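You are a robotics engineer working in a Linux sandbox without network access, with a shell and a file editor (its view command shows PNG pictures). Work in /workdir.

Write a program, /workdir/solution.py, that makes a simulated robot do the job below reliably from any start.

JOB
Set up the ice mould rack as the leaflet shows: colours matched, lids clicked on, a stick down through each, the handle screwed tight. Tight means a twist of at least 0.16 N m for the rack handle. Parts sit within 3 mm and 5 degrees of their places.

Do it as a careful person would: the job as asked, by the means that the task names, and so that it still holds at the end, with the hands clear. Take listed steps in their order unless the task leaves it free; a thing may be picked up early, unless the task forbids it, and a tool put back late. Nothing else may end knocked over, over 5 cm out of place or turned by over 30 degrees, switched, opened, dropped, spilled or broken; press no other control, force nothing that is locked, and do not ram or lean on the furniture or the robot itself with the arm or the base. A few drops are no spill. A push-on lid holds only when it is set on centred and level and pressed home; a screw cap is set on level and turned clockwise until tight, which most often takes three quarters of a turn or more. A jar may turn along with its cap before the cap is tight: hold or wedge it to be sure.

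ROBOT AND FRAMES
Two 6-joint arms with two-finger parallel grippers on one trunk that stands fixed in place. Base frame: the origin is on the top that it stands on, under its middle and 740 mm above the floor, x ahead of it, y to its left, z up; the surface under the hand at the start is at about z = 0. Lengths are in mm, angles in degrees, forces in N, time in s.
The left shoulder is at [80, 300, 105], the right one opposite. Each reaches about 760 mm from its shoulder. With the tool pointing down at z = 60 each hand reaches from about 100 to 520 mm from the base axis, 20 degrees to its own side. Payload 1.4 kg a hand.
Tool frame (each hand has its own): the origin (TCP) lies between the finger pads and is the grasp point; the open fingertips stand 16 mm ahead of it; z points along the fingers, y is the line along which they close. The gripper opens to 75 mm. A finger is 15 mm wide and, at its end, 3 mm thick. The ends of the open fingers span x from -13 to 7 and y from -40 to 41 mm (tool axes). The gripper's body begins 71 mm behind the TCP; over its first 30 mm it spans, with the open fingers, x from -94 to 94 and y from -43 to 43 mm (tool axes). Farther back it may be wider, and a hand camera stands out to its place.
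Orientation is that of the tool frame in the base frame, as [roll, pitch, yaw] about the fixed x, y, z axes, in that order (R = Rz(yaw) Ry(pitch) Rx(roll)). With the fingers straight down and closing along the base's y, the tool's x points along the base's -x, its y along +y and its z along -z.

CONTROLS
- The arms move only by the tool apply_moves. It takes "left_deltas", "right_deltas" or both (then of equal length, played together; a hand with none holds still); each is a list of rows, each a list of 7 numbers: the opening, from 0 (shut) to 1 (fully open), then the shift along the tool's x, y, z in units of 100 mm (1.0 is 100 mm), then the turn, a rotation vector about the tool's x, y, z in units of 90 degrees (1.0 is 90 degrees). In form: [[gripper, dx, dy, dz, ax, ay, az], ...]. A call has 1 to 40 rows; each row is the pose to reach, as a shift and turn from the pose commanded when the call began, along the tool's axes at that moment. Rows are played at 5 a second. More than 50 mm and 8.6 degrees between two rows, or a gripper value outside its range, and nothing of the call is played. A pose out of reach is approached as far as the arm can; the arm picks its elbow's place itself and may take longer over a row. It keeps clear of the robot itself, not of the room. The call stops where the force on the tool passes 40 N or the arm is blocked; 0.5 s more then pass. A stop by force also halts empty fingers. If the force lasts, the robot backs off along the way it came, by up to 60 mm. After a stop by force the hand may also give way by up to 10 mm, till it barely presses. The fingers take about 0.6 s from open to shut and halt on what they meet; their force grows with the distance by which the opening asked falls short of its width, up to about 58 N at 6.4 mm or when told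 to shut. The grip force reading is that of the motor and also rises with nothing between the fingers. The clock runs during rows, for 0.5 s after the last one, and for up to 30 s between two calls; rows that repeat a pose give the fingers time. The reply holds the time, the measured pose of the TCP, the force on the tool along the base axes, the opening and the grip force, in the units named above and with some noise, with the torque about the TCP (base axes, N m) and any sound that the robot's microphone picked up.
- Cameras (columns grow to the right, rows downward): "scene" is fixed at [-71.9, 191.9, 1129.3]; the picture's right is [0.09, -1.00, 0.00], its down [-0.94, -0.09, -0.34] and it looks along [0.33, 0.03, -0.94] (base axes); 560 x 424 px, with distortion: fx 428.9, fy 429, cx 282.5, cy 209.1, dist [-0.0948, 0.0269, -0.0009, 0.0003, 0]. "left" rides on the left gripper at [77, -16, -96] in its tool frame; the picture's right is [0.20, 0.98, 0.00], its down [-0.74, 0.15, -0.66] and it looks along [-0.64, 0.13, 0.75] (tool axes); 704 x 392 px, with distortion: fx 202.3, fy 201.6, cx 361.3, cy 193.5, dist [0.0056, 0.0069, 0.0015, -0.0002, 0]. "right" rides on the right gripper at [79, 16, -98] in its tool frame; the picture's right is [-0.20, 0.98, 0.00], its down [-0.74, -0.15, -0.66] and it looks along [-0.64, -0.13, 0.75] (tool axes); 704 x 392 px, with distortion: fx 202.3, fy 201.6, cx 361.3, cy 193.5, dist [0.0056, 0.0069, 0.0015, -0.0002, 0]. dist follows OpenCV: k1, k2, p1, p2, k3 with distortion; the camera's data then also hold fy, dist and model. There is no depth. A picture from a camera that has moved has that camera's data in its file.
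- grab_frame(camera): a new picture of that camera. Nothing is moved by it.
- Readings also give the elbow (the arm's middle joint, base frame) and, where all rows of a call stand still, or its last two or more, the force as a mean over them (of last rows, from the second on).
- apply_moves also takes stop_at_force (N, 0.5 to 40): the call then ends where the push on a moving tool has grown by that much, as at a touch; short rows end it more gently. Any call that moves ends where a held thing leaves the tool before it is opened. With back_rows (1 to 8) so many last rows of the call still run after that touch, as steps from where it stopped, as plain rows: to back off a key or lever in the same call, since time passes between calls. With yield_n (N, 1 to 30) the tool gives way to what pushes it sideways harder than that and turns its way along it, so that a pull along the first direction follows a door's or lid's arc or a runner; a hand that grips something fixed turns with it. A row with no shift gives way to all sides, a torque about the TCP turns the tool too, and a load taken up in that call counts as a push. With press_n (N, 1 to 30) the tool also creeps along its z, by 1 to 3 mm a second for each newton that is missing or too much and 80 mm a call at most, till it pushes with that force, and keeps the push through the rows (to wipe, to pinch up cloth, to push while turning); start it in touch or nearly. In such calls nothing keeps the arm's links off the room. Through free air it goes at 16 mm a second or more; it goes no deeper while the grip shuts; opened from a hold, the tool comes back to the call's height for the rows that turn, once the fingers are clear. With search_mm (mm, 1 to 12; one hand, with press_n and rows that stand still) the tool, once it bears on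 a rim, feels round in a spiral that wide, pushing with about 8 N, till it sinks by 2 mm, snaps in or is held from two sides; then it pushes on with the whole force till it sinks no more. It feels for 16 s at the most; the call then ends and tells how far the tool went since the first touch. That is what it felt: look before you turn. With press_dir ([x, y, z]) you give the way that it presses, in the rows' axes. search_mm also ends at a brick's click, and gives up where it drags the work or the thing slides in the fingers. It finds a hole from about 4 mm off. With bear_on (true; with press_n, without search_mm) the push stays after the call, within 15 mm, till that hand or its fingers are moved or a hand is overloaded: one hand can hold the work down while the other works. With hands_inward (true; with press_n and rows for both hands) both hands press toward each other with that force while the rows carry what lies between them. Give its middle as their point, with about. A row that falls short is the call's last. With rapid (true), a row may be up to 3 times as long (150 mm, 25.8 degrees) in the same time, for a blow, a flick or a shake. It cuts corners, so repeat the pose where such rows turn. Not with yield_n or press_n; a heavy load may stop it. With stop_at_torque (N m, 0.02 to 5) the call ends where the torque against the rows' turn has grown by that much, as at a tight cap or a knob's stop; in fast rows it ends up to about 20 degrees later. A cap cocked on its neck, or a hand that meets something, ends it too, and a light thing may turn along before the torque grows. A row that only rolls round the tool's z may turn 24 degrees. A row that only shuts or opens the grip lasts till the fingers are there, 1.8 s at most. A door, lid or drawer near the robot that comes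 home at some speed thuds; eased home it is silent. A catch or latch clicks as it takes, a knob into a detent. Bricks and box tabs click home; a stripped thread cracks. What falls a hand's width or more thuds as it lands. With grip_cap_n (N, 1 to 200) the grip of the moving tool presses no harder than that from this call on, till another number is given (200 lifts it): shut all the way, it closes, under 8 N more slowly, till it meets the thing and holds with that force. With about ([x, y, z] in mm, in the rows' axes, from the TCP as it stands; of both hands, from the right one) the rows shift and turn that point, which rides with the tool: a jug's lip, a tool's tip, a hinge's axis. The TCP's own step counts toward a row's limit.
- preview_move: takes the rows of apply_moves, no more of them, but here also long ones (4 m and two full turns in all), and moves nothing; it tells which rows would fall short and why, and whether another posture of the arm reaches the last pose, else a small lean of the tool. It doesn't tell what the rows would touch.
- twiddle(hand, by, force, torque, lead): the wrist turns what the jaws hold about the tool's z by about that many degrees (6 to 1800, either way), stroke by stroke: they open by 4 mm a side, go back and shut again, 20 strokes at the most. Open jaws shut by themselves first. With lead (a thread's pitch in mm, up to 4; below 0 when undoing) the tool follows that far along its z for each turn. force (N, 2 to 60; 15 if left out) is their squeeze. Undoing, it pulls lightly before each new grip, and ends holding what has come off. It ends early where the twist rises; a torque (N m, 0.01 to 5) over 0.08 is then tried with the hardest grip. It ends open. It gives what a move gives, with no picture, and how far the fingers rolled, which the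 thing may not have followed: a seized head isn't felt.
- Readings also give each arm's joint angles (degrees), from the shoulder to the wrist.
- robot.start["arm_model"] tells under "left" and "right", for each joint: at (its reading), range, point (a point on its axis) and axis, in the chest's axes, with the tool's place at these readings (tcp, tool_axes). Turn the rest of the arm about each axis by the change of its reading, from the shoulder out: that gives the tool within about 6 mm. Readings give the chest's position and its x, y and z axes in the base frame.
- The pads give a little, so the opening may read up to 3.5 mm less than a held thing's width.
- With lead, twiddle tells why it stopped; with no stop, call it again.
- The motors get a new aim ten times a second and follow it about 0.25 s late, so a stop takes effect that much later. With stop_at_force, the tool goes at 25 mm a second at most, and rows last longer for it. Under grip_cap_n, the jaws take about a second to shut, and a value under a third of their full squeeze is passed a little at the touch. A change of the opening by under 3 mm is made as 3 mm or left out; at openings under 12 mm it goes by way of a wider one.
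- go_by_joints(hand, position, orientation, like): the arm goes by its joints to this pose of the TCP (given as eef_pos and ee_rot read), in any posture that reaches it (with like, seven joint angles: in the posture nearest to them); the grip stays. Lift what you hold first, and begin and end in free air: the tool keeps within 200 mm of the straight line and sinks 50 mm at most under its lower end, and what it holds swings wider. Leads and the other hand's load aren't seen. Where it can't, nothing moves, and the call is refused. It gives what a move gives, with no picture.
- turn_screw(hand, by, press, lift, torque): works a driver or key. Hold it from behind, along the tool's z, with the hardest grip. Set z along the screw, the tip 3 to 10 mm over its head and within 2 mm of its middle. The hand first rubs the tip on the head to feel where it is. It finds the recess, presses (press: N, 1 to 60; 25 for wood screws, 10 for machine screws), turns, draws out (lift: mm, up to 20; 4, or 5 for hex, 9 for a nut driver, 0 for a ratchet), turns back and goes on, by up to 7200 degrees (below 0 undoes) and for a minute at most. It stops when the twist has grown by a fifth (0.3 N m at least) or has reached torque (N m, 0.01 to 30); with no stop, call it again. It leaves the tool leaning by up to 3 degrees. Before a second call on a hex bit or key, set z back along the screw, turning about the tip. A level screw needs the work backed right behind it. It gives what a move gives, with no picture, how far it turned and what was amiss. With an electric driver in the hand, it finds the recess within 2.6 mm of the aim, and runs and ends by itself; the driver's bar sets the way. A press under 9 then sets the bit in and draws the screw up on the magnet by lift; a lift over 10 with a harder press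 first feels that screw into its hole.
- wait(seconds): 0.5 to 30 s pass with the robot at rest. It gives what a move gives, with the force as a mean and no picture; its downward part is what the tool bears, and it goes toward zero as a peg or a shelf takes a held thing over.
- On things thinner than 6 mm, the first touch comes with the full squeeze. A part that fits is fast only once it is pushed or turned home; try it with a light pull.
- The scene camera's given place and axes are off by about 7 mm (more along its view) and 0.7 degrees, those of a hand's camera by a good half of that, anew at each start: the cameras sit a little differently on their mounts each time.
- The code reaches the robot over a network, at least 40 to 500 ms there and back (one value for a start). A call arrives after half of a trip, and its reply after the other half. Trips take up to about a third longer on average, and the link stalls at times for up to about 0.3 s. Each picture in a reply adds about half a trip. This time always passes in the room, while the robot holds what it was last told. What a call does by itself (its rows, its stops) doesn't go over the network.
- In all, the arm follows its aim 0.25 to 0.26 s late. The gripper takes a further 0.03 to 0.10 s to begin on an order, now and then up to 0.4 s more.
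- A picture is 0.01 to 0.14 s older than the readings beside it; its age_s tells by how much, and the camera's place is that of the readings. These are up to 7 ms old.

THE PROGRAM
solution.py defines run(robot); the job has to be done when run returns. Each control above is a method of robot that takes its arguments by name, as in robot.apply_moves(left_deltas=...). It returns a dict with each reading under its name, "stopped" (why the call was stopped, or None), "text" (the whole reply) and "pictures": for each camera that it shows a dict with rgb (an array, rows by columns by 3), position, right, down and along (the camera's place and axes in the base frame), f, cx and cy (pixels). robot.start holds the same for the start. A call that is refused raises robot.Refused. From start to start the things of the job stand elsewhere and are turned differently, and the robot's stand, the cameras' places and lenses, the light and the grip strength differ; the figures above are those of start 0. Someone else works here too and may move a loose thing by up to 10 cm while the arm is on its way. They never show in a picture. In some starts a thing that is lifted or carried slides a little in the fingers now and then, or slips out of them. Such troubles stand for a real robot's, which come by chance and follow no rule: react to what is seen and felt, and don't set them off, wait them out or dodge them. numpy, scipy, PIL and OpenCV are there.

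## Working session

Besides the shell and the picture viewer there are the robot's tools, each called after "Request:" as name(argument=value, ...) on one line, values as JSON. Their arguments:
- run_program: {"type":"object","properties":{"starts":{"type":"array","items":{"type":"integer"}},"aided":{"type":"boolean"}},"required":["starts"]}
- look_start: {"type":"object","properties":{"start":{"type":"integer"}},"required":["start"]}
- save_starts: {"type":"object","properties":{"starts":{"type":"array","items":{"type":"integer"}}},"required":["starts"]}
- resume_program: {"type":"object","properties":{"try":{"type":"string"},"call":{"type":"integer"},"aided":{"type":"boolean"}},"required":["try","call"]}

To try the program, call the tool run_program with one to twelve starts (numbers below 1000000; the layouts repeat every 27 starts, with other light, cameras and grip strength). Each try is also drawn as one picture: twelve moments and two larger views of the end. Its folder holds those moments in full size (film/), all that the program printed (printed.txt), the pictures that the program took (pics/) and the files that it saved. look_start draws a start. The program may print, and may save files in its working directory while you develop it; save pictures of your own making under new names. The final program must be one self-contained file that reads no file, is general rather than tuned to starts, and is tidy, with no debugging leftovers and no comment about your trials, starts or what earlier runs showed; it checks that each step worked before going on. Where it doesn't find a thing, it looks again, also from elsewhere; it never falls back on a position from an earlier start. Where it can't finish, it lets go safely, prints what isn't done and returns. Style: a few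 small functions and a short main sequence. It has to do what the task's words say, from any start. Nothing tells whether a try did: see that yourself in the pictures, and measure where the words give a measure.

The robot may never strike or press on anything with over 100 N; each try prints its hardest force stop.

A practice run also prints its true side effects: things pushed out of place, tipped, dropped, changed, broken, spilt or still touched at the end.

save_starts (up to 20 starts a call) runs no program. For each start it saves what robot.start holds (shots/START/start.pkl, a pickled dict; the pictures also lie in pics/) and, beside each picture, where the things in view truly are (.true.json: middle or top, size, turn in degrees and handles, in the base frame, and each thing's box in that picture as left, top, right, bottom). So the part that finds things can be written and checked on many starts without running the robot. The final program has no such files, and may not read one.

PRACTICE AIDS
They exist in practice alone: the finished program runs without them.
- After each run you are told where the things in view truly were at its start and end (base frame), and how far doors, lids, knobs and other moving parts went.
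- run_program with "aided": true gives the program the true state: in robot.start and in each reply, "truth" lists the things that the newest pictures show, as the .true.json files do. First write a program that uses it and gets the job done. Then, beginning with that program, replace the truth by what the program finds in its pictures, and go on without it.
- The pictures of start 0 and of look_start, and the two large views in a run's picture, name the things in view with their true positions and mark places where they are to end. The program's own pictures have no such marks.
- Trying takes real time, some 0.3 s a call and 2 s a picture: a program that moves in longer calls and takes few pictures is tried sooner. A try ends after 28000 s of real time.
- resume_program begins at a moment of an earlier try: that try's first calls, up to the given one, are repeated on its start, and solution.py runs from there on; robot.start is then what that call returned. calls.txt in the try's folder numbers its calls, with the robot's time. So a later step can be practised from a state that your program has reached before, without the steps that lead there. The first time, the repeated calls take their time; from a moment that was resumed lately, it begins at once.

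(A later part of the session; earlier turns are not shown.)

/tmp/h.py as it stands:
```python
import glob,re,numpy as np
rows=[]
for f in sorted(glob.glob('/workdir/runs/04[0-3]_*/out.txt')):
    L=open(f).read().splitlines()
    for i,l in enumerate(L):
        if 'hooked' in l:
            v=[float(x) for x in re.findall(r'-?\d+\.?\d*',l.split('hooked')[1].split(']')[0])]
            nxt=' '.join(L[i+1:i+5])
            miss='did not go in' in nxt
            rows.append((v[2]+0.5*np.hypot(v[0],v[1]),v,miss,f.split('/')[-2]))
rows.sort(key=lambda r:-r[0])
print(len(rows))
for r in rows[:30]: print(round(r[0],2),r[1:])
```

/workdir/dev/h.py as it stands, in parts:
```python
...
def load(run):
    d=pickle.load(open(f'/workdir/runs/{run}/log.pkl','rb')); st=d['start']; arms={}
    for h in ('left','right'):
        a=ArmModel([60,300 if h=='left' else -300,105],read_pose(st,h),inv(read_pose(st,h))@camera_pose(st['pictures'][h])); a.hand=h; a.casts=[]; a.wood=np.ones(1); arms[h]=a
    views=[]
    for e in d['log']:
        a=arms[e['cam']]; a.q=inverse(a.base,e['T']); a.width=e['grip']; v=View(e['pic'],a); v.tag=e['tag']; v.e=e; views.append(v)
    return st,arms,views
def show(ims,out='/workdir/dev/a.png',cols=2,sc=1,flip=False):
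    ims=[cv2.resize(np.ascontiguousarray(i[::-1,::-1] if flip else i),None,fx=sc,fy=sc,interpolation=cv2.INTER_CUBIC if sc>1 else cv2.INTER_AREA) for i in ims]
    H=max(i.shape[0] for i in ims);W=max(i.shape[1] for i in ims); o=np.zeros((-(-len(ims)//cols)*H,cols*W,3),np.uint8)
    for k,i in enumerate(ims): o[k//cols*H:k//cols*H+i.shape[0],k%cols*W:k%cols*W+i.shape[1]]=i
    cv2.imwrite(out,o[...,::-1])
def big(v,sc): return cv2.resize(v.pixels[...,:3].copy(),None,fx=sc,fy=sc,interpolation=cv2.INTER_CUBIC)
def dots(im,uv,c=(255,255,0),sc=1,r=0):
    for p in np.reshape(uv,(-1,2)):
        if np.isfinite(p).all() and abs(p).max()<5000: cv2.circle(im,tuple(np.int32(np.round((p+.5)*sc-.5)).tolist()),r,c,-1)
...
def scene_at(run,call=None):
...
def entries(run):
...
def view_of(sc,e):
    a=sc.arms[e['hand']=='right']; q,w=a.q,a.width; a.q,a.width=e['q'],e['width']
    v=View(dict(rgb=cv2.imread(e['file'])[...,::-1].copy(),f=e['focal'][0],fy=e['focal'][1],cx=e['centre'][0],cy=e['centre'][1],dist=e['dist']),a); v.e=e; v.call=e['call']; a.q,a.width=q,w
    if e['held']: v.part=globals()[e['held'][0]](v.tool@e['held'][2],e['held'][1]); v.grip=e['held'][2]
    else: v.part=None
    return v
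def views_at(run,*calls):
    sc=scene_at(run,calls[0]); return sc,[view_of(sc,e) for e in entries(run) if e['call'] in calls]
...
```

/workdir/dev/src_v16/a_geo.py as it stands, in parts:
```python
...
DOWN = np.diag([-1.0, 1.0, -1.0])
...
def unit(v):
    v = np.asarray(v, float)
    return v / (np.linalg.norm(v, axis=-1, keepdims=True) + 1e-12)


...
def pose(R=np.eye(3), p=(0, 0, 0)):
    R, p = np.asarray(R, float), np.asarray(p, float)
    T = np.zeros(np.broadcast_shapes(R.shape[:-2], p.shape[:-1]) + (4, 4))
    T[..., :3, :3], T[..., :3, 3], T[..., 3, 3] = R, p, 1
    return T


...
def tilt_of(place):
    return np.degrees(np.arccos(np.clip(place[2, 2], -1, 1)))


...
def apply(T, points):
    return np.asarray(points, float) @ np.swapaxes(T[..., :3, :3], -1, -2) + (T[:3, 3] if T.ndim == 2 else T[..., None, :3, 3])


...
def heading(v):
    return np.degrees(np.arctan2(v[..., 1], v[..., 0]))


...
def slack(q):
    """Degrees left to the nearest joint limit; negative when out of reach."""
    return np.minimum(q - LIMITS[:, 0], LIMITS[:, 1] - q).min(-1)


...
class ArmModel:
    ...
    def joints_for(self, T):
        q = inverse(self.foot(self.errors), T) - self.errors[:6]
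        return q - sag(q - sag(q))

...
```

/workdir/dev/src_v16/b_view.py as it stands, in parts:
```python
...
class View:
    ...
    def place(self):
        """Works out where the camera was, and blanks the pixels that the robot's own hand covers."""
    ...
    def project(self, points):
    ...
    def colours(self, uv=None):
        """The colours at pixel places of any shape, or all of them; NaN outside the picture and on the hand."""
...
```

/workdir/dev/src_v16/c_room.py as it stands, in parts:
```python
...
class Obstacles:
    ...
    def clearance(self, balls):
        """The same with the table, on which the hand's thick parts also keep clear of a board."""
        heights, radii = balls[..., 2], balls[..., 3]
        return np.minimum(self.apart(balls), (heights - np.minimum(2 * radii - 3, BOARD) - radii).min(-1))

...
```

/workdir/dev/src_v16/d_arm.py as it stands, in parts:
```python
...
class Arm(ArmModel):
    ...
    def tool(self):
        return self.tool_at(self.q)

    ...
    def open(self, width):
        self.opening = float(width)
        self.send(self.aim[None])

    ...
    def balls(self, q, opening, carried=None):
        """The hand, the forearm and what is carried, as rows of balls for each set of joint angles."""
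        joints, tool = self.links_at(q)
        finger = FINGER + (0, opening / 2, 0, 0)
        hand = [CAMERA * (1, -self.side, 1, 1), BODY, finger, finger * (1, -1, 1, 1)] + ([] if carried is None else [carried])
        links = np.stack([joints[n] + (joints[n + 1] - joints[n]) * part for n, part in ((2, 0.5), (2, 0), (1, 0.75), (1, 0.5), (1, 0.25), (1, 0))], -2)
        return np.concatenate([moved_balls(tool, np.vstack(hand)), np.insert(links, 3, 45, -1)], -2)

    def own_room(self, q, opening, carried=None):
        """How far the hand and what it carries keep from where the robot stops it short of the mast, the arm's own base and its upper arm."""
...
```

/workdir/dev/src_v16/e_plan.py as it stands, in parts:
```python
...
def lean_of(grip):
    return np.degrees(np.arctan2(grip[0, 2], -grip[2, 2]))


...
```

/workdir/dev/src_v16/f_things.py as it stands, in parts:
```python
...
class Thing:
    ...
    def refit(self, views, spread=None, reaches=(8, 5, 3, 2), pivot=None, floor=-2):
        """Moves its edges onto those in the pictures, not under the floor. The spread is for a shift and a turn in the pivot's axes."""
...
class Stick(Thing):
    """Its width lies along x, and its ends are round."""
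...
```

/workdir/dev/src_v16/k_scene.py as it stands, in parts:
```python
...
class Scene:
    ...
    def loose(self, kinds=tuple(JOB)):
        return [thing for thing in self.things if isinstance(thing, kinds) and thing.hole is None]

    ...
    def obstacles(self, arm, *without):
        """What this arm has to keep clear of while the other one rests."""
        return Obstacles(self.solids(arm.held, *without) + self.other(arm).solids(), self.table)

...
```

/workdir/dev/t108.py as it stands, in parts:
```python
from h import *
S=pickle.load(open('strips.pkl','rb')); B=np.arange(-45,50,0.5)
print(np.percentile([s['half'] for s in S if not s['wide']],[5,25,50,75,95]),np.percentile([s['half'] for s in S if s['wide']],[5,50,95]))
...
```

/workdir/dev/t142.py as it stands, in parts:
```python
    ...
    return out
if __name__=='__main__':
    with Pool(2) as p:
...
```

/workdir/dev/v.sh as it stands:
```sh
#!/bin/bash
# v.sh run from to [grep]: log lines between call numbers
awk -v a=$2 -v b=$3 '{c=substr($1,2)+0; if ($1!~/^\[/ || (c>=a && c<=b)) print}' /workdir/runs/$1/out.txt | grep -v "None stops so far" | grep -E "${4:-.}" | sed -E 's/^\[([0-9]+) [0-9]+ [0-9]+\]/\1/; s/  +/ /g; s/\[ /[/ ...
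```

View /workdir/runs/045_start207/film.png

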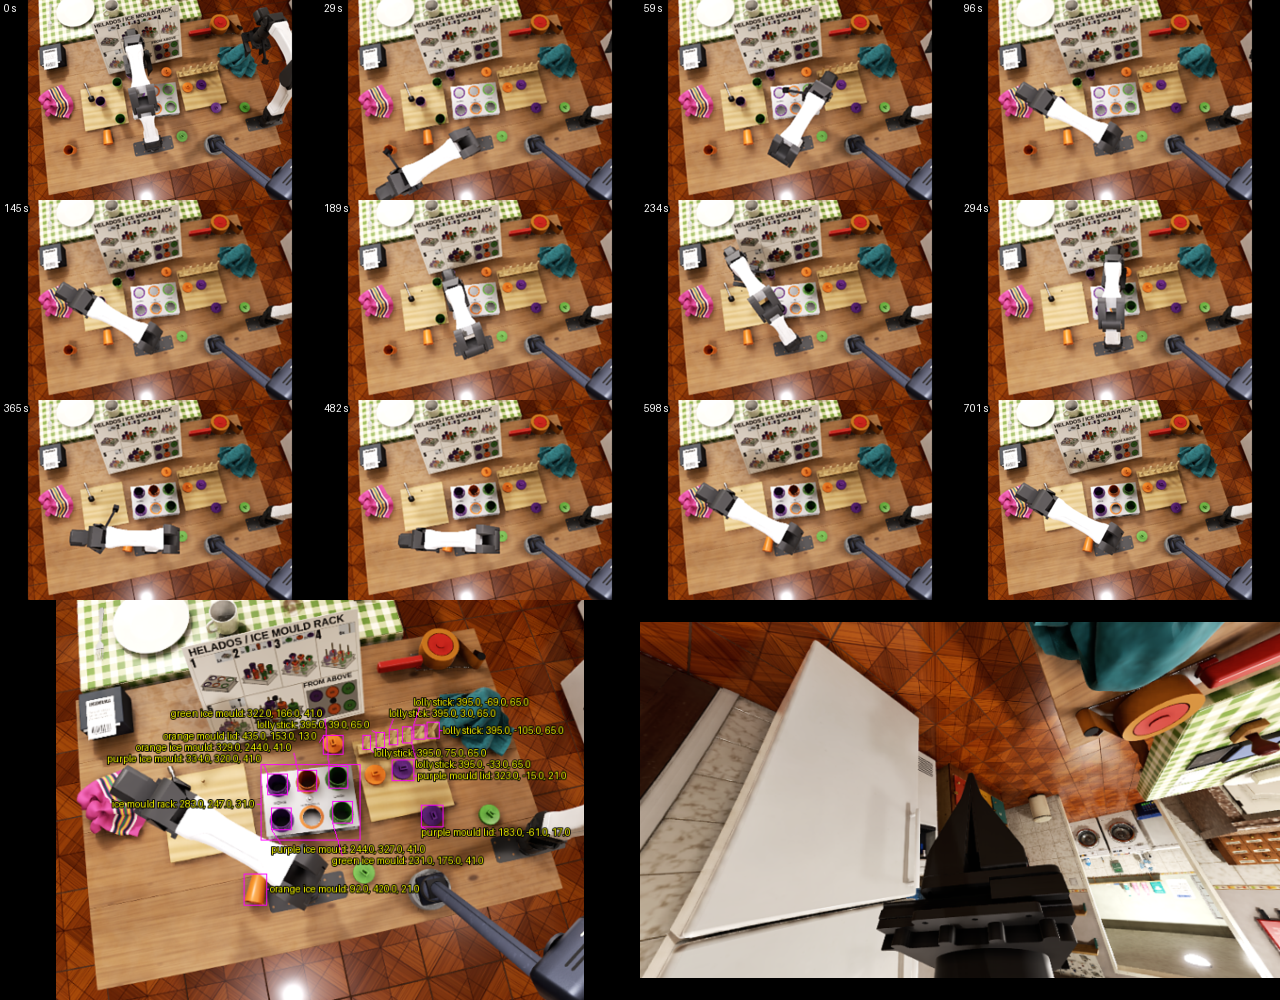

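```bash
cd /workdir/dev; cat > t143.py <<'E'
from h import *
sc=scene_at('045_start207',300)
p=[t for t in sc.loose(Mould) if t.score>.6][0]; print(p,p.middle,p.tilt,heading(p.place[:3,2]),p.failures and len(p.failures))
arm=sc.arms[0]
obs=sc.obstacles(arm,p)
for n,g in enumerate(p.grasps):
    tools=p.place@g.tools
    q=arm.joints_for(tools); s=slack(q); ok=s>0
    if ok.any():
        own=arm.own_room(q,g.opening); cl=obs.clearance(arm.balls(q,g.opening)); k=np.where(ok,np.minimum(own-5,cl),-999).argmax()
        print(n,'reach',ok.sum(),'best slack',s[k].round(1),'own',own[k].round(1),'clear',cl[k].round(1),q[k].round(), 'tilt',tilt_of(tools[k]@pose(DOWN)).round())
    else: print(n,'none',s.max().round(1))
E
python3 t143.py; sed -n 95,196p src/a_geo.py; grep -n "GUARD\|^FINGER\|^BODY\|^CAMERA" -A3 src/c_room.py
```

```text
orange mould [ 88.88 421.98  24.83] 83.07206373443707 158.43962473707438 []
0 reach 9 best slack 2.8 own -3.8 clear -6.9 [105.  27. 119.  85.   2. -71.] tilt 51.0
1 reach 9 best slack 7.3 own -8.2 clear -12.6 [114.  24. 122.  81.  -5. -59.] tilt 48.0
2 reach 13 best slack 16.0 own -14.7 clear -23.0 [129.  20. 131.  70. -25. -15.] tilt 47.0
3 reach 12 best slack 11.0 own -15.8 clear -33.0 [129.  33. 125.  77. -24. -20.] tilt 59.0
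4 reach 11 best slack 5.8 own -16.6 clear -51.2 [130.  45. 122.  82. -26. -14.] tilt 71.0
5 reach 5 best slack 0.6 own -6.4 clear -74.8 [136.  52. 123.  87. -22. -51.] tilt 83.0
6 reach 2 best slack 1.0 own -1.1 clear -76.1 [144.  55. 127.  87. -25. -60.] tilt 89.0
7 none -1.9
8 none -1.4
9 reach 2 best slack 2.5 own -9.5 clear -17.0 [ 98.   7. 128.  82. -20. 115.] tilt 42.0
10 reach 4 best slack 0.1 own -3.0 clear -5.6 [ 86.  23. 119.  88. -12.  97.] tilt 51.0
11 reach 8 best slack 2.9 own -4.9 clear -4.3 [ 95.  23. 119.  85.   6. -78.] tilt 49.0
12 reach 7 best slack 1.8 own -4.2 clear -4.2 [ 76.  21. 120.  86.  -8.  90.] tilt 49.0
13 reach 8 best slack 2.5 own -5.1 clear -4.1 [ 86.  22. 120.  85.  13. -83.] tilt 49.0
14 reach 15 best slack 3.2 own -4.4 clear -4.2 [ 67.  22. 121.  85.  -2.  84.] tilt 49.0
15 reach 8 best slack 1.6 own -5.7 clear -4.5 [ 76.  22. 120.  86.  20. -90.] tilt 52.0
16 reach 16 best slack 4.5 own -5.2 clear -6.2 [ 56.  24. 123.  84.   5.  77.] tilt 52.0
17 reach 13 best slack 0.1 own -6.8 clear -4.7 [ 65.  23. 121.  88.  27. -98.] tilt 57.0
18 reach 14 best slack 10.8 own -10.7 clear -12.1 [ 44.  19. 131.  77.  14.  67.] tilt 49.0
19 reach 8 best slack 2.6 own -12.4 clear -14.4 [  53.   17.  128.   85.   34. -110.] tilt 58.0
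20 reach 15 best slack 19.7 own -18.3 clear -18.2 [ 29.  15. 140.  68.  26.  45.] tilt 49.0
21 reach 8 best slack 2.9 own -4.0 clear 0.5 [ 89.  22. 121.  85.   5. -82.] tilt 49.0
22 reach 13 best slack 2.3 own -3.8 clear 0.7 [ 69.  22. 120.  86. -10.  85.] tilt 49.0
23 reach 8 best slack 1.7 own -3.7 clear 0.4 [ 78.  21. 120.  86.  12. -89.] tilt 49.0
24 reach 16 best slack 3.2 own -3.7 clear 0.2 [ 59.  23. 121.  85.  -3.  79.] tilt 49.0
25 reach 14 best slack 0.0 own -3.8 clear -0.1 [ 67.  23. 120.  88.  19. -96.] tilt 53.0
26 reach 15 best slack 3.6 own -4.1 clear -6.5 [ 49.  27. 122.  84.   4.  72.] tilt 53.0
def circle(radius, z=0.0, n=48):
    a = np.arange(n) * 2 * np.pi / n
    return np.c_[radius * np.cos(a), radius * np.sin(a), np.full(n, float(z))]


def drum(radius, low, high):
    return np.r_[circle(radius, low, 64), circle(radius, high, 64)]


# The arm: shoulder offset, upper arm, forearm, wrist link, and the TCP seen from the wrist.
SHOULDER, UPPER, FOREARM, WRIST, REACH = 20.0, 264.0, np.array([245.0, 0, 60]), 74.0, np.array([44.0, 0, 166.3])
LIMITS = np.array([[-145, 145], [-88, 118], [30, 175], [-88, 88], [-88, 88], [-118, 118]], float)


def chain(base, q):
    """For joint angles q (any leading shape): the places of shoulder, elbow and the two wrist joints, and the tool's pose."""
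    q = np.moveaxis(np.asarray(q, float), -1, 0)
    yaw, fore = spin(Z, q[0]), q[1] + q[2] - 90
    last = yaw @ spin(Y, fore + q[3])
    links = [yaw @ (SHOULDER * X), yaw @ spin(Y, q[1]) @ (UPPER * Z), yaw @ spin(Y, fore) @ FOREARM, last @ (WRIST * X)]
    joints = base + np.cumsum(links, 0)
    R = last @ spin(Z, q[4]) @ spin(X, q[5]) @ spin(Y, 90)
    return joints, pose(R, joints[-1] + R @ REACH)


def forward(base, q):
    return chain(base, q)[1]


def inverse(base, T):
    """Joint angles for tool poses T. Where the arm is too short, it is stretched beyond the elbow's limit."""
    wrist = T[..., :3, 3] - T[..., :3, :3] @ REACH - base
    yaw = heading(wrist)
    R = spin(Z, -yaw) @ T[..., :3, :3]
    pitch = np.degrees(np.arctan2(-R[..., 2, 2], R[..., 0, 2]))
    side = np.degrees(np.arcsin(np.clip(R[..., 1, 2], -1, 1)))
    rest = spin(Z, -side) @ spin(Y, -pitch) @ R
    r = np.hypot(wrist[..., 0], wrist[..., 1]) - SHOULDER - WRIST * np.cos(np.radians(pitch))
    z = wrist[..., 2] + WRIST * np.sin(np.radians(pitch))
    d, fore = np.hypot(r, z), np.linalg.norm(FOREARM)
    upper = np.degrees(np.arctan2(r, z) - np.arccos(np.clip((d * d + UPPER ** 2 - fore ** 2) / (2 * d * UPPER), -1, 1)))
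    elbow = np.degrees(np.arccos(np.clip((d * d - UPPER ** 2 - fore ** 2) / (2 * UPPER * fore), -1, 1)) + np.arctan2(FOREARM[2], FOREARM[0]))
    roll = np.degrees(np.arctan2(rest[..., 2, 1], rest[..., 1, 1]))
    return np.stack([yaw, upper, elbow, wrap(pitch - upper - elbow + 90), side, roll], -1)


def slack(q):
    """Degrees left to the nearest joint limit; negative when out of reach."""
    return np.minimum(q - LIMITS[:, 0], LIMITS[:, 1] - q).min(-1)


def leaning(azimuth, tilt, roll=0.0, side=0.0):
    """Tool axes: fingers down, leaning by tilt toward the azimuth and by side across it, then rolled."""
    return spin(Z, azimuth) @ spin(Y, -np.asarray(tilt)) @ spin(X, side) @ spin(Z, roll) @ DOWN


def sag(q):
    """How far the arm's weight bends shoulder and elbow beyond what they read, as against their usual bend."""
    upper, fore = np.sin(np.radians(q[..., 1:2])), np.cos(np.radians(q[..., 1:2] + q[..., 2:3] - 104))
    return (0.57 * upper + 1.51 * fore - 1.39) * np.eye(6)[1] + (0.73 * fore - 0.58) * np.eye(6)[2]


class ArmModel:
    """Where an arm's tool and camera truly are for given joint readings."""

    SPREAD = np.array([0.45, 0.45, 0.4, 2.5, 1.5, 2, 1, 1, 1.2, 2, 2, 4.5, 0.3, 0.3, 0.3])
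    DROOP = 2.8  # how far the tool hangs below its reading at the start

    def __init__(self, base, start, mount):
        self.base, self.given_mount = np.asarray(base, float), mount
        self.first = inverse(self.base, start)
        self.errors = np.zeros(15)  # of the six joints, the tool's first place, the camera's place and its turn

    def foot(self, errors):
        return errors[6:9] + forward(self.base, self.first)[:3, 3] - self.DROOP * Z - forward(0, self.first + sag(self.first) + errors[:6])[:3, 3]

    def links_at(self, q, errors=None):
        errors = self.errors if errors is None else errors
        return chain(self.foot(errors), q + sag(q) + errors[:6])

    def tool_at(self, q, errors=None):
        return self.links_at(q, errors)[1]

    def joints_for(self, T):
        q = inverse(self.foot(self.errors), T) - self.errors[:6]
        return q - sag(q - sag(q))

    def mount(self, errors=None):
        return nudged(self.given_mount, (self.errors if errors is None else errors)[9:])


def box(low, high):
    return grid(*zip(low, high)).reshape(-1, 3)


def hand_pieces(width):
    """The hand as convex pieces, each given by its corners in the tool's axes."""
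    tip = np.array([[x, y, z] for z, xs, ys in ((16, (-7, 5), (0, 3)), (-7, (-28, 7), (0, 8)), (-55, (-58, 8), (2, 26)), (-68, (-58, 8), (2, 26)))
                    for x in xs for y in ys], float)
    heel = box((-92, 2, -70), (-50, 28, -54))
    fingers = [(piece + width / 2 * Y) * [1, side, 1] for side in (1, -1) for piece in (tip, heel)]
    return fingers + [box((-95, -48, -95), (3, 48, -62)), box((-76, -32, -160), (-12, 32, -95))]
16:FINGER = np.vstack([beads((tip, 1.5, 14.5, 1.5), (waist, 4, -7, 4), (root, 14, -55, 13), count=4)
17-                    for tip, waist, root in ((3.5, 3, -4), (0.5, -6, -18), (-2.5, -15, -32), (-5.5, -24, -46))]
18-                   + [beads((-62, 15, -64, 15), (-80, 15, -64, 15), count=1)])
19:BODY = np.vstack([beads((-79, y, -79, 21), (-13, y, -79, 21), count=3) for y in (-32, -11, 11, 32)]
20-                 + [beads((-44, 0, -110, 36), (-44, 0, -180, 38), count=3), [(-84, 0, -112, 28)]])
21:CAMERA = beads((86, 17, -106, 32), (60, 14, -130, 20), (-5, 0, -135, 20), count=2)
22-
23-
24-# The hand as the robot sees it when it stops it short of the arm's own base and upper arm: three balls on a finger, and the rest.
25:GUARD = np.array([(1, 2, 5, 27), (-4, 15, -60, 33), (-43, 1, -58, 46),
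26-                  (91, -16, -110, 29), (83, -30, -110, 28), (-27, 2, -79, 61), (-49, -1, -173, 53), (38, -9, -114, 24)], float)
27-
28-
```

```bash
cd /workdir/dev; W=130 ./v.sh 045_start205 665 815 "choose|TROUBLE|deliver|hover|shut|drawn|in hand|wide|FELT|slot|slid|PLACED|rack near|fed (8|7|6)" | cut -c1-120
```

```text
665 hover stick [1.2 0.1 0. 0.1 -0.3 0.1] 0.82
672 shut 9.40 10 [-1.1 0.4 -2.5 0.2 -0.2 -0.2] [1.2 -0.4 1.7]
673 drawn out 29.95 [-1.5 0.7 -1.7]
676 deliver stick 2 [-11.2 1. 102.7 61.5 5.7 -12.7]
678 rack near [-0.3 -1. -0. 0. 0. -0.2] 0.83
678 in hand [-0.8 -0.4 0. 0.3 -0.9 -0. ] 1.00
678 slot [0.8 -0.3 25.6] 0.62
684 fed 85.50 [1. 0.2 92.2] [-0.4 0.3 3.8]
685 TROUBLE the stick did not go in
688 deliver stick 2 [-11.5 1.5 102. 62.5 5.8 -12.7]
695 fed 86.50 [-0. -0.5 87. ] [0.5 0.4 1. ]
696 fed 81.50 [-0.2 0.8 81.6] [1.5 -1.4 1.6]
697 fed 76.50 [0.3 -0.1 79.3] [2.2 -0.7 4.3]
698 fed 71.50 [1.2 0.9 79.4] [0.5 0.4 4.9]
698 FELT stick -0.13 [0.5 0.4 4.9]
701 rack near [-0.2 0.1 -0. 0. 0. 0.1] 0.87
701 in hand [6.3 -0.9 1. 0.8 9.8 -0. ] 1.00
701 TROUBLE the stick has turned in the fingers
704 deliver stick 2 [-12.7 -5.8 110.4 52.2 9.1 -13.1]
711 fed 86.50 [0.4 0.1 87.8] [1.2 -0.8 2.7]
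712 fed 81.50 [0.6 1.1 83.4] [0.7 -0.6 -0.5]
713 fed 76.50 [0.3 0.7 76.5] [0.8 -1.1 1. ]
714 fed 71.50 [2. 0. 74.] [0.7 -0.4 1.9]
715 fed 66.50 [6.4 -1. 72.2] [2. -1.4 2.7]
715 FELT stick -7.32 [2. -1.4 2.7]
718 rack near [-0.1 0.7 -0. -0. 0. 0.1] 0.87
718 in hand [-3.9 0.4 -0.8 -0.4 -5.4 0. ] 1.00
718 slot [-0.1 0.1 25.6] 0.42
723 fed 85.50 [0.1 0.1 86.8] [0.8 0. 2. ]
724 fed 80.50 [3. 0.1 84.7] [1.9 -0.6 3.8]
725 TROUBLE the stick did not go in
728 deliver stick 2 [-12. -1.8 107.4 56.3 7.3 -13. ]
730 rack near [-0.2 -0.5 -0. 0. 0. -0. ] 0.84
730 in hand [-0.8 0.1 -0.2 -0.1 -1.2 0. ] 1.00
730 slot [0.3 0. 25.6] 0.69
735 TROUBLE the stick did not go in
738 deliver stick 2 [-11.9 -1. 106.4 57.6 6.8 -12.9]
740 rack near [0.2 0.3 -0. -0. 0. 0.2] 0.85
740 in hand [0.2 0. 0. 0.1 0.2 -0. ] 1.00
740 slot [0.3 0.1 25.6] 0.65
747 fed 85.50 [0.9 0.1 85.9] [2.9 -0.5 1.5]
748 fed 80.50 [2.9 -0.6 85. ] [-0.1 1. 3.9]
749 TROUBLE the stick did not go in
752 deliver stick 2 [-12. -1.1 106.5 57.4 7. -13. ]
754 rack near [0.2 0.1 -0. 0. 0. -0.1] 0.86
754 in hand [-0.5 0.1 -0.1 -0.2 -0.7 0. ] 1.00
754 slot [0.3 -0.1 25.7] 0.59
760 TROUBLE the stick did not go in
763 deliver stick 2 [-11.8 -0.6 106. 58.1 6.7 -12.9]
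769 fed 86.50 [-1.1 1.3 87.3] [1.4 -0.2 0.3]
770 fed 81.50 [1.7 2.1 85.4] [2.8 0.3 3. ]
771 fed 76.50 [2.9 1.3 85. ] [1.7 -0.1 8.3]
771 FELT stick 5.55 [1.7 -0.1 8.3]
774 rack near [-0.3 0. -0. 0. 0. -0. ] 0.85
774 in hand [-0.8 0.1 -0.2 -0.3 -1.2 0. ] 1.00
774 slot [0.1 -0.1 25.7] 0.73
779 fed 85.50 [2.5 -0.1 94.2] [1.1 -1. 4. ]
780 TROUBLE the stick did not go in
783 deliver stick 2 [-11.6 0.2 103.8 60.5 6.1 -12.8]
785 rack near [-0.2 -0.3 -0. 0. 0. 0. ] 0.82
785 in hand [-0.8 0.1 -0.2 -0.2 -1.2 0. ] 1.00
785 slot [0.3 -0.2 25.7] 0.85
790 fed 85.50 [0. 0.5 86.8] [2.1 -0.3 1.7]
791 fed 80.50 [-0.1 0.6 80.3] [2. -0.8 1.5]
792 fed 75.50 [-0.6 0.6 76.1] [1.4 -0.6 1.3]
793 fed 70.50 [-0.8 0.8 70.5] [1.8 -0.4 0.9]
796 slid 0.00
801 PLACED stick 2 [-0.5 -0.1 -0. 0. -0. 0. ] 1.00 
801 choose handle [139.8 580.8 19.9] 84.06 left 5 None
803 choose handle [137.6 583.1 16.1] 85.24 left 5 None
805 hover handle [-1.3 2.7 -1.3 0.6 0.5 -0. ] 0.74
808 shut 30.60 31 [0.5 -0.2 -0.3 0.1 -0.1 0. ] [0.3 0.2 1.4]
810 in hand [-1. -0.3 -2. -0.1 2.5 -0.6] 0.73
810 deliver handle None [49.4 9.9 115.3 61.5 -13.4 96.5]
```

```bash
cd /workdir/dev; W=130 ./v.sh 045_start192 672 815 "choose|TROUBLE|deliver|hover|shut|drawn|in hand|wide|FELT|slot|slid|PLACED|rack near|fed (8|7|6)" | cut -c1-120
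```

```text
672 hover stick [-3.2 -2.6 0. -2.7 0.2 -2.7] 0.56
678 shut 1.50 2 [1.1 -0. 0.3 -0.1 0.1 -0. ] [-0.2 -1.7 0.3]
679 drawn out 33.42 [0.1 -0.2 -1.8]
682 deliver stick 5 [63.3 23.7 72.4 64.4 8.3 -28.8]
684 rack near [-0.7 0. -0. -0. 0. 0.1] 0.80
684 in hand [-0.8 0.6 0.1 -0.7 -1. 0. ] 1.00
684 slot [0.5 0.9 25.6] 0.23
690 TROUBLE the stick did not go in
693 deliver stick 5 [63.5 24.2 71.6 65.3 7.2 -28.7]
702 fed 86.50 [-1. 0.5 86.6] [1.6 2.7 1.9]
703 fed 81.50 [0.7 0.3 83.3] [1.5 4.1 3.3]
704 fed 76.50 [-2.1 2.1 82.6] [1.6 2.7 7.7]
704 FELT stick 3.14 [1.6 2.7 7.7]
707 rack near [-0.8 0.4 0. -0. 0. 0.1] 0.85
707 in hand [-0. 0.1 0.1 0.1 0.4 -0. ] 1.00
707 slot [0.6 0.7 25.7] 0.76
718 fed 85.50 [0. -1.8 84.4] [1.9 3.1 2.5]
719 fed 80.50 [-0.2 -1.8 79.1] [2.1 4.7 1.9]
720 fed 75.50 [-0.7 -1.1 74.6] [1.7 3. 1.7]
721 fed 70.50 [0.4 -2. 69.4] [2.3 3.7 1.5]
724 slid 0.00
729 PLACED stick 5 [-0.2 -1. 0. -0.1 0. -0. ] 1.00 
729 choose stick [390.1 -136.2 65. ] 0.01 left 5 3
732 choose stick [391.8 -132.5 65. ] 0.86 right 10 4
735 hover stick [-10.5 2.9 -0.1 -0.3 0. -0.2] 0.73
738 shut 1.30 2 [0.9 0.9 -0.4 -0.1 0.2 0.1] [-0.5 0. -0.4]
739 drawn out 32.84 [1.6 0.9 -0.7]
742 deliver stick 4 [50.1 28.5 64.2 61.9 18.4 -39.5]
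744 rack near [-0.4 -0.3 0. -0. 0. -0. ] 0.83
744 in hand [0. 0.4 0.2 -0.8 -0.2 0.1] 1.00
744 slot [0.8 0.3 25.5] 0.49
751 fed 85.50 [-0.2 -1.2 82.8] [2.8 5.1 2.4]
752 fed 80.50 [-2.5 0.2 75.8] [1.5 2.3 1.1]
753 fed 75.50 [-0.6 -0.9 71.9] [2.5 2.7 2.1]
756 slid 0.00
761 PLACED stick 4 [-0. -0.3 0. -0. 0. -0. ] 1.00 
761 choose stick [388.5 -178.6 65. ] 0.01 right 9 3
763 choose stick [386.6 -171.3 65. ] 0.55 right 9 3
765 hover stick [-3.2 -1.3 -0. 0.7 -0.1 -0.2] 0.61
768 shut 1.30 2 [-0.1 0.1 -0.6 -0.2 0.2 0.2] [0.5 0. 1.1]
769 drawn out 32.34 [0.4 0.7 -1. ]
772 deliver stick 3 [66. 30.5 65. 55.1 11.4 -24.7]
774 rack near [1.1 0.4 0. -0. 0. -0.1] 0.79
774 in hand [-0.6 0.6 0.2 -1. -1.1 0.1] 1.00
774 slot [0.6 0.7 25.7] 0.77
781 TROUBLE the stick did not go in
784 deliver stick 3 [66.2 31. 63.9 56.2 9.9 -24.6]
790 fed 86.50 [1.6 -0.6 84.1] [-1.5 -2.5 -0.9]
791 fed 81.50 [1. 2.4 83.9] [0.8 3.2 3. ]
792 fed 76.50 [2. 3.9 83.6] [0. 2.8 5.6]
792 FELT stick 4.07 [0. 2.8 5.6]
795 rack near [0.5 0.2 0. 0. 0. 0. ] 0.83
795 in hand [-1.6 -0.2 -0.3 0.5 -2.1 -0. ] 1.00
795 slot [1. 0.8 25.8] 1.37
800 fed 85.50 [-0.2 0.2 82.6] [-0.8 -0.9 -0.5]
801 fed 80.50 [-1. 1.3 77.8] [2.1 4.7 2. ]
802 fed 75.50 [1. 0.4 72.9] [0.8 1.9 -0.9]
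805 slid 0.00
810 PLACED stick 3 [-0.1 -0.4 -0. 0.1 -0. 0. ] 1.00 
810 choose handle [409.5 390.4 24. ] 85.00 left 1 6
813 choose handle [405. 390.1 23.7] 84.47 left 1 6
815 hover handle [2.3 1.9 -0.2 0.2 -1.1 -0. ] 0.62
```

```bash
cd /workdir/dev; cat > t144.py <<'E'
from h import *
run=sys.argv[1]; calls=list(map(int,sys.argv[2:])); sc,V=views_at(run,*calls); ims=[]
for v in V:
    p=v.part; im=big(v,4); dots(im,v.project(apply(p.place,p.pieces[0][::2])),(0,255,255),4,1)
    c=v.project(p.place[:3,3]); x=int(np.clip(c[0]-45,0,704-90)); y=int(np.clip(c[1]-45,0,392-130)); ims.append(im[y*4:(y+130)*4,x*4:(x+90)*4])
show(ims,cols=4)
E
python3 t144.py 045_start205 678 701 718 730 740 754 774 785; awk '$1>=678 && $1<=716' ../runs/045_start205/moves.txt | cut -c1-140 | sed -E 's/  +/ /g'
```

```text
679 l 3 [351.8 248.8 163. ] q [11.5 2.6 0. 92.5 71.3 96. 12.7] F [-2.3 0.4 -1.5] w 9.4
680 l 3 [352.5 247.3 163.9] q [11.6 2.6 0. 92.3 71.3 95.9 12.8] F [-2.6 0.6 -2. ] w 9.4
681 l 1 [353.1 247.8 159. ] q [11.5 2.5 0. 93.5 70.1 95.9 12.7] F [ 1.4 -0.2 0.8] w 9.4
682 l 1 [351.4 247.2 152.8] q [11.5 2.3 0. 95.1 68.9 95.6 12.7] F [3.4 0.2 2. ] w 9.4
683 l 1 [351.9 248.2 150.3] q [11.5 1.9 0. 96.1 67.9 95.9 12.9] F [ 1.2 -0.5 2.4] w 9.4
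684 l 1 [351.9 248.3 149.9] q [11.5 0.9 0. 97.3 66.7 95.8 12.8] F [-0.4 0.3 3.8] w 9.4
685 l 2 [352.4 248.2 162.1] q [11.4 1.4 0. 94. 69.5 95.8 12.8] F [-2.1 0.4 -0.9] w 9.4
686 l 3 [352.5 248.2 162.2] q [11.5 1.4 0. 94. 69.5 95.8 12.8] F [-1.8 -0.4 -0.8] w 9.4
687 l 3 [308.7 247.6 183.1] q [13.7 -6.3 0. 96.4 75.7 96.5 14.6] F [1.5 0.3 0.2] w 9.4
689 l 3 [349.2 268.8 165.1] q [ 7.4 1.4 0. 93.3 71.5 94.5 9. ] F [-0.8 -1.2 -1.6] w 9.4
690 l 1 [350.1 268.2 165.6] q [ 7.6 1.5 0. 93. 71.5 94.9 9.2] F [-2.1 0.3 -0.8] w 9.4
691 l 3 [350.8 267.7 165.5] q [ 7.6 1.5 0. 93. 71.3 94.6 9.1] F [-1. 0.1 -1.1] w 9.4
692 l 1 [351.4 266.9 159.5] q [ 7.8 1.3 0. 94.6 69.8 94.8 9.2] F [ 3. -0.1 0.6] w 9.4
693 l 1 [349.5 267.2 154.7] q [ 7.6 1. 0. 96.1 68.8 94.3 9.1] F [-0.6 -0.2 -0.1] w 9.4
694 l 1 [350.4 267.3 149. ] q [ 7.7 1. 0. 97.4 67.5 94.6 9.1] F [-0.7 0.7 -1. ] w 9.4
695 l 1 [350.4 266.5 145.2] q [ 7.8 0.9 0. 98.3 66.7 94.7 9.2] F [0.5 0.4 1. ] w 9.4
696 l 1 [350.3 267.7 139.8] q [ 7.6 0.9 0. 99.5 65.5 94.6 9.2] F [ 1.5 -1.4 1.6] w 9.4
697 l 1 [350.6 266.9 137.4] q [ 7.8 0.7 0. 100.3 64.7 94.7 9.1] F [ 2.2 -0.7 4.3] w 9.4
698 l 1 [350.6 267.9 137.1] q [ 7.6 -0.1 0. 101.3 63.7 94.7 9. ] F [0.5 0.4 4.9] w 9.4
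699 l 3 [350.4 268. 164.8] q [ 7.6 0.3 0. 94.5 69.9 94.7 9. ] F [-3.6 0.5 -2.5] w 9.4
700 l 2 [329.7 261.7 163.9] q [ 9.6 -3.2 0. 98.2 70.7 95.1 10.7] F [ 2.3 -0.4 1.6] w 9.4
702 l 3 [329.6 261.7 163.8] q [ 9.6 -3.2 0. 98.2 70.7 95.1 10.7] F [ 2.1 0.8 -0.5] w 9.4
703 l 3 [305.4 256.8 180.7] q [ 8.6 -8.5 0. 99. 74. 90.8 11.1] F [ 1. -0.3 0.4] w 9.4
705 l 4 [357.3 230.2 165.8] q [ 16.7 -3.9 0. 99.7 61.7 100.8 16.7] F [-0.2 0.9 0.6] w 9.4
706 l 1 [357.7 231.5 165.9] q [ 16.5 -4. 0. 99.7 61.6 100.8 16.6] F [ 0.6 -0.5 -1.3] w 9.4
707 l 3 [357.9 231.3 166. ] q [ 16.6 -3.9 0. 99.7 61.6 100.9 16.6] F [ 1.7 -0.4 1.2] w 9.4
708 l 1 [357.1 230. 160.6] q [ 16.8 -4.3 0. 101.2 60.3 100.9 16.7] F [ 2.9 -1.4 2. ] w 9.4
709 l 1 [357.4 230.9 155.6] q [ 16.6 -4.3 0. 102.5 59. 100.9 16.7] F [ 0.7 -0.8 1.5] w 9.4
710 l 1 [357.4 230.9 150.8] q [ 16.7 -4.2 0. 103.4 58.3 100.9 16.5] F [ 0.7 -0.5 0.3] w 9.4
711 l 1 [358.3 230.9 147.1] q [ 16.6 -4.2 0. 104.3 57.3 100.7 16.5] F [ 1.2 -0.8 2.7] w 9.4
712 l 1 [358.1 231.7 142.6] q [ 16.6 -4.6 0. 105.8 55.9 101.1 16.6] F [ 0.7 -0.6 -0.5] w 9.4
713 l 1 [358.2 231.4 135.8] q [ 16.5 -4.3 0. 106.9 54.8 100.8 16.5] F [ 0.8 -1.1 1. ] w 9.4
714 l 1 [359.5 230.9 133.2] q [ 16.5 -4.4 0. 107.7 53.7 100.8 16.4] F [ 0.7 -0.4 1.9] w 9.4
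715 l 1 [362.7 230.2 131. ] q [ 16.5 -4.7 0. 108.8 51.8 100.8 16.6] F [ 2. -1.4 2.7] w 9.4
716 l 3 [363.3 229.7 159.1] q [ 16.7 -4.7 0. 102.4 57.7 101.1 16.6] F [-2.1 0.2 -0.9] w 9.4
```

View /workdir/dev/a.png

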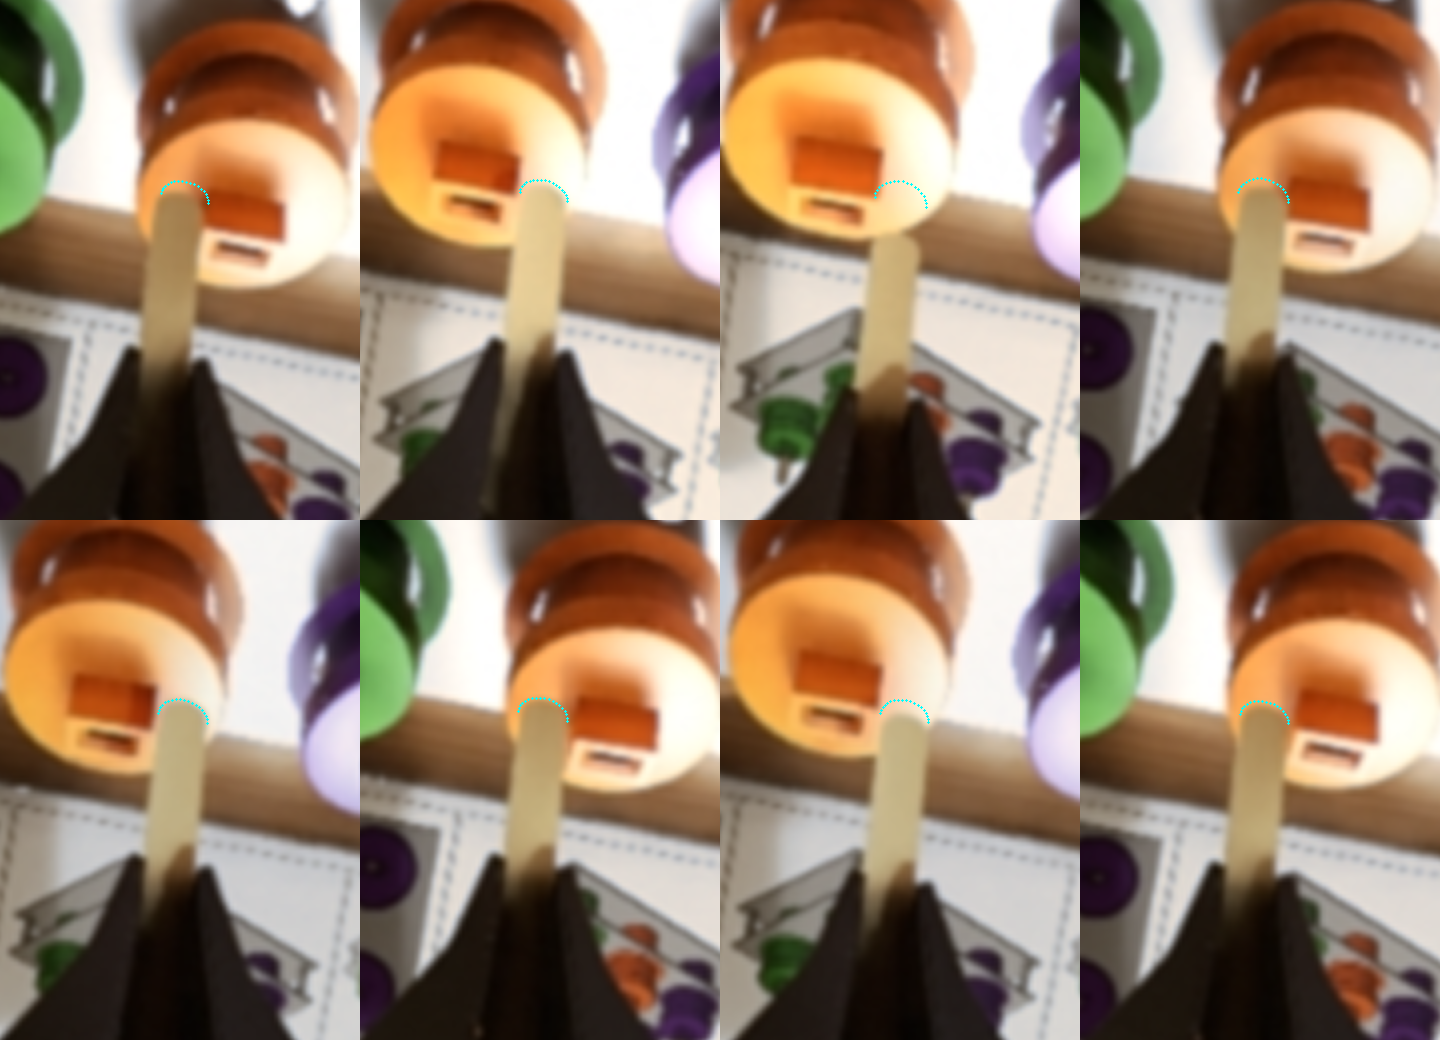

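```bash
cd /workdir/dev; grep -n "def stands_out" -A22 src/b_view.py; grep -n "def edge_marks" -A32 src/b_view.py; grep -n "def solve" -A16 src/a_geo.py; grep -ln "overhang" t1*.py
```

```text
150:def stands_out(strip, half):
151-    """From -1 to 1: whether a line's colours are rather shades of those at its start than those to its sides, which follow them in the strip.
152-
153-    What is only twice half pixels wide is blurred with its sides."""
154-    middle, flank = strip[0], strip[1:].mean(0)
155-    share = np.linspace(min(0.3 + half / 4, 1), 1, 3)[:, None, None, None]
156-    shades = np.linspace(0.8, 1.15, 8)[:, None, None] * np.median(middle[:20], 0)
157-    owned = ((middle - share * shades - (1 - share) * flank) ** 2).sum(-1).min((0, 1))
158-    plain = 1 / (1 / (((middle - flank) ** 2).sum(-1) + 1) + 1 / 1500)
159-    return (plain - owned) / (150 + plain + owned)
160-
161-
162-def outline(view, place, corners, count=48):
163-    """Points along the outline of a convex shape: in its own axes, as pixels, and the outward normals there."""
164-    uv = view.project(apply(place, corners))
165-    if not np.isfinite(uv).all():
166-        return np.zeros((0, 3)), np.zeros((0, 2)), np.zeros((0, 2))
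167-    hull = cv2.convexHull(uv.astype(np.float32), returnPoints=False)[:, 0]
168-    ahead = np.roll(hull, -1)
169-    lengths = np.linalg.norm(uv[ahead] - uv[hull], axis=1)
170-    at = (np.arange(count) + 0.5) * lengths.sum() / count
171-    side = np.searchsorted(lengths.cumsum(), at)
172-    back = ((lengths.cumsum()[side] - at) / lengths[side])[:, None]
129:def edge_marks(view, points, uv, normal, reach, feature=None, sign=None, half=None):
130-    """Looks across an outline, reach pixels to each side, for a step. Gives marks (point, pixel found, normal) and the steps' heights.
131-
132-    With a sign, only steps count where the feature falls (1) or rises (-1) along the normal.
133-    With half, it looks for a strip that is twice so many pixels wide."""
134-    steps = np.arange(-reach - 1, reach + 1.01, 0.5)
135-
136-    def falls(uv):
137-        profile = view.colours(uv[:, None] + normal[:, None] * steps[:, None])
138-        profile = feature(profile) if feature else profile
139-        fall = profile[:, :-2] - profile[:, 2:]
140-        return np.linalg.norm(fall, axis=-1) if sign is None else np.maximum(fall * sign, 0)
141-    fall = falls(uv) if half is None else np.sqrt(falls(uv - normal * half) * falls(uv + normal * half))
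142-    seen, fall, steps = np.isfinite(fall).all(1), np.nan_to_num(fall), steps[1:-1]
143-    best = (fall * (1 - 0.4 * (steps / (reach + 1)) ** 2)).argmax(1)
144-    height = fall[np.arange(len(best)), best]
145-    weight = np.maximum(fall - 0.4 * height[:, None], 0) * (abs(steps - steps[best, None]) <= 1.5)
146-    offset = (weight * steps).sum(1) / (weight.sum(1) + 1e-9)
147-    return np.c_[points, uv + normal * offset[:, None], normal], np.where(seen, height, np.nan)
148-
149-
150-def stands_out(strip, half):
151-    """From -1 to 1: whether a line's colours are rather shades of those at its start than those to its sides, which follow them in the strip.
152-
153-    What is only twice half pixels wide is blurred with its sides."""
154-    middle, flank = strip[0], strip[1:].mean(0)
155-    share = np.linspace(min(0.3 + half / 4, 1), 1, 3)[:, None, None, None]
156-    shades = np.linspace(0.8, 1.15, 8)[:, None, None] * np.median(middle[:20], 0)
157-    owned = ((middle - share * shades - (1 - share) * flank) ** 2).sum(-1).min((0, 1))
158-    plain = 1 / (1 / (((middle - flank) ** 2).sum(-1) + 1) + 1 / 1500)
159-    return (plain - owned) / (150 + plain + owned)
160-
161-
t102.py
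t106.py
t126.py
```

```bash
cd /workdir/dev; cat > t145.py <<'E'
from h import *
from multiprocessing import Pool
def one(d):
    run=os.path.basename(d); E=entries(run); out=[]; grip=None; sc=scene_at(run)
    for e in E:
        if not e['held'] or e['held'][0]!='Stick': grip=None; continue
        if grip is None: grip=e['held'][2]; n=0; c0=e['call']
        v=view_of(sc,e); p=v.part; place=v.tool@grip
        uv, normal, half = p.strip(v, place)
        down, beyond = unit(uv[0] - uv[3]), np.arange(-45, 30, 0.5)
        foot = ((v.project(apply(place, p.foot)) - uv[0]) @ down).max()
        strip = v.colours(uv[0] + np.outer(beyond + foot, down) + np.outer((0, -1, 1), (half[0] + 2.2) * normal[0])[:, None])
        # line the strip up sideways first
        q=Stick(place); q.overhang=lambda *a:(down,np.nan); q.refit([v],[.01,.5,.01,.7,.01,.3],(5,3,2),v.tool); place=q.place
        uv, normal, half = p.strip(v, place); down=unit(uv[0]-uv[3])
        foot = ((v.project(apply(place, p.foot)) - uv[0]) @ down).max()
        strip = v.colours(uv[0] + np.outer(beyond + foot, down) + np.outer((0, -1, 1), (half[0] + 2.2) * normal[0])[:, None])
        c=uv[0]+foot*down; side=np.array([-down[1],down[0]])
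        patch=v.colours(c+np.arange(-45,30,.5)[:,None,None]*down+np.arange(-12,12.1,.5)[None,:,None]*side)
        out.append(dict(run=run,call=e['call'],c0=c0,n=n,strip=strip,half=half[0,0],patch=np.nan_to_num(patch).astype(np.uint8),h=(v.tool@grip)[2,3],lean=lean_of(grip),width=e['width'])); n+=1
    return out
if __name__=='__main__':
    with Pool(2) as p: D=sum(p.map(one,sorted(glob.glob('/workdir/runs/04[0-5]_*'))),[])
    pickle.dump(D,open('strips.pkl','wb')); print(len(D))
E
time python3 t145.py; cat > t146.py <<'E'
from h import *
D=pickle.load(open('strips.pkl','rb')); B=np.arange(-45,30,.5)
def ev(strip,half,lo=.8,hi=1.15):
    middle, flank = strip[0], strip[1:].mean(0)
    share = np.linspace(min(0.3 + half / 4, 1), 1, 3)[:, None, None, None]
    shades = np.linspace(lo, hi, 8)[:, None, None] * np.median(middle[:20], 0)
    owned = ((middle - share * shades - (1 - share) * flank) ** 2).sum(-1).min((0, 1))
    plain = 1 / (1 / (((middle - flank) ** 2).sum(-1) + 1) + 1 / 1500)
    return (plain - owned) / (150 + plain + owned)
def end(d,f,far=20):
    seen=np.isfinite(d['strip']).all((0,2))&(B<far)
    if not seen[B<-8].any(): return np.nan
    b=B[seen]; total=f(d['strip'][:,seen],d['half']).cumsum()-.004*b**2
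    e=b[total.argmax()]+.25
    return e if total.max()>total[abs(b-e)>3].max(initial=-9)+1 else np.nan
def report(name,f,far=20):
    s=name
    for sel in (lambda d:d['h']<112,lambda d:d['h']>=112):
        e=np.array([end(d,f,far) for d in D if sel(d)]); ok=np.isfinite(e); m=np.median(e[ok]); r=e[ok]-m
        s+=f' | n {len(e)} nan {(~ok).sum():3d} med {m:.1f} mad {1.48*np.median(abs(r)):.2f} >4 {(r>4).sum():2d} <-4 {(r<-4).sum():2d} >7 {(r>7).sum():2d} <-7 {(r<-7).sum():2d}'
    print(s)
if __name__=='__main__':
    for lo,hi in ((.8,1.15),(.8,1.08),(.8,1.0),(.72,1.08),(.72,1.0),(.65,1.05)): report(f'{lo} {hi}',lambda s,h:ev(s,h,lo,hi))
    report('far 8',ev,8)
    bad=[(d,end(d,ev)) for d in D if d['h']<112]; bad=[(d,e) for d,e in bad if abs(e+1)>4]
    ims=[]
    for d,e in bad[:36]:
        im=cv2.resize(d['patch'][::-1].copy(),None,fx=2,fy=2); y=int((30-e)*4); im[y,:20]=(255,0,0); im[120,-20:]=(0,255,255); cv2.putText(im,f"{d['run'][-3:]} {d['call']}",(2,290),0,.45,(255,255,255)); ims.append(im)
    show(ims,cols=12)
E
python3 t146.py
```

```text
778
0.8 1.15 | n 435 nan   7 med -2.8 mad 2.22 >4  5 <-4 11 >7  1 <-7  8 | n 343 nan  22 med -1.8 mad 2.22 >4 17 <-4 15 >7  8 <-7 11
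0.8 1.08 | n 435 nan   9 med -2.8 mad 2.22 >4  5 <-4 10 >7  1 <-7  7 | n 343 nan  18 med -1.8 mad 2.22 >4 17 <-4 16 >7  8 <-7 12
0.8 1.0 | n 435 nan  20 med -2.8 mad 2.22 >4  4 <-4 12 >7  0 <-7  8 | n 343 nan  29 med -1.8 mad 2.22 >4 15 <-4 16 >7  6 <-7 11
0.72 1.08 | n 435 nan   9 med -2.8 mad 2.22 >4  6 <-4  9 >7  1 <-7  5 | n 343 nan  19 med -1.8 mad 2.22 >4 21 <-4 16 >7 10 <-7 13
0.72 1.0 | n 435 nan  20 med -2.8 mad 2.22 >4  5 <-4 11 >7  0 <-7  7 | n 343 nan  26 med -1.8 mad 2.22 >4 20 <-4 17 >7  8 <-7 13
0.65 1.05 | n 435 nan  10 med -2.8 mad 2.22 >4  5 <-4 11 >7  0 <-7  9 | n 343 nan  24 med -1.8 mad 2.22 >4 25 <-4 18 >7 11 <-7 15
far 8 | n 435 nan   8 med -2.8 mad 2.22 >4  4 <-4 11 >7  0 <-7  8 | n 343 nan  22 med -1.8 mad 2.22 >4 17 <-4 15 >7  8 <-7 11
real	0m20.619s
user	0m32.133s
sys	0m1.330s
```

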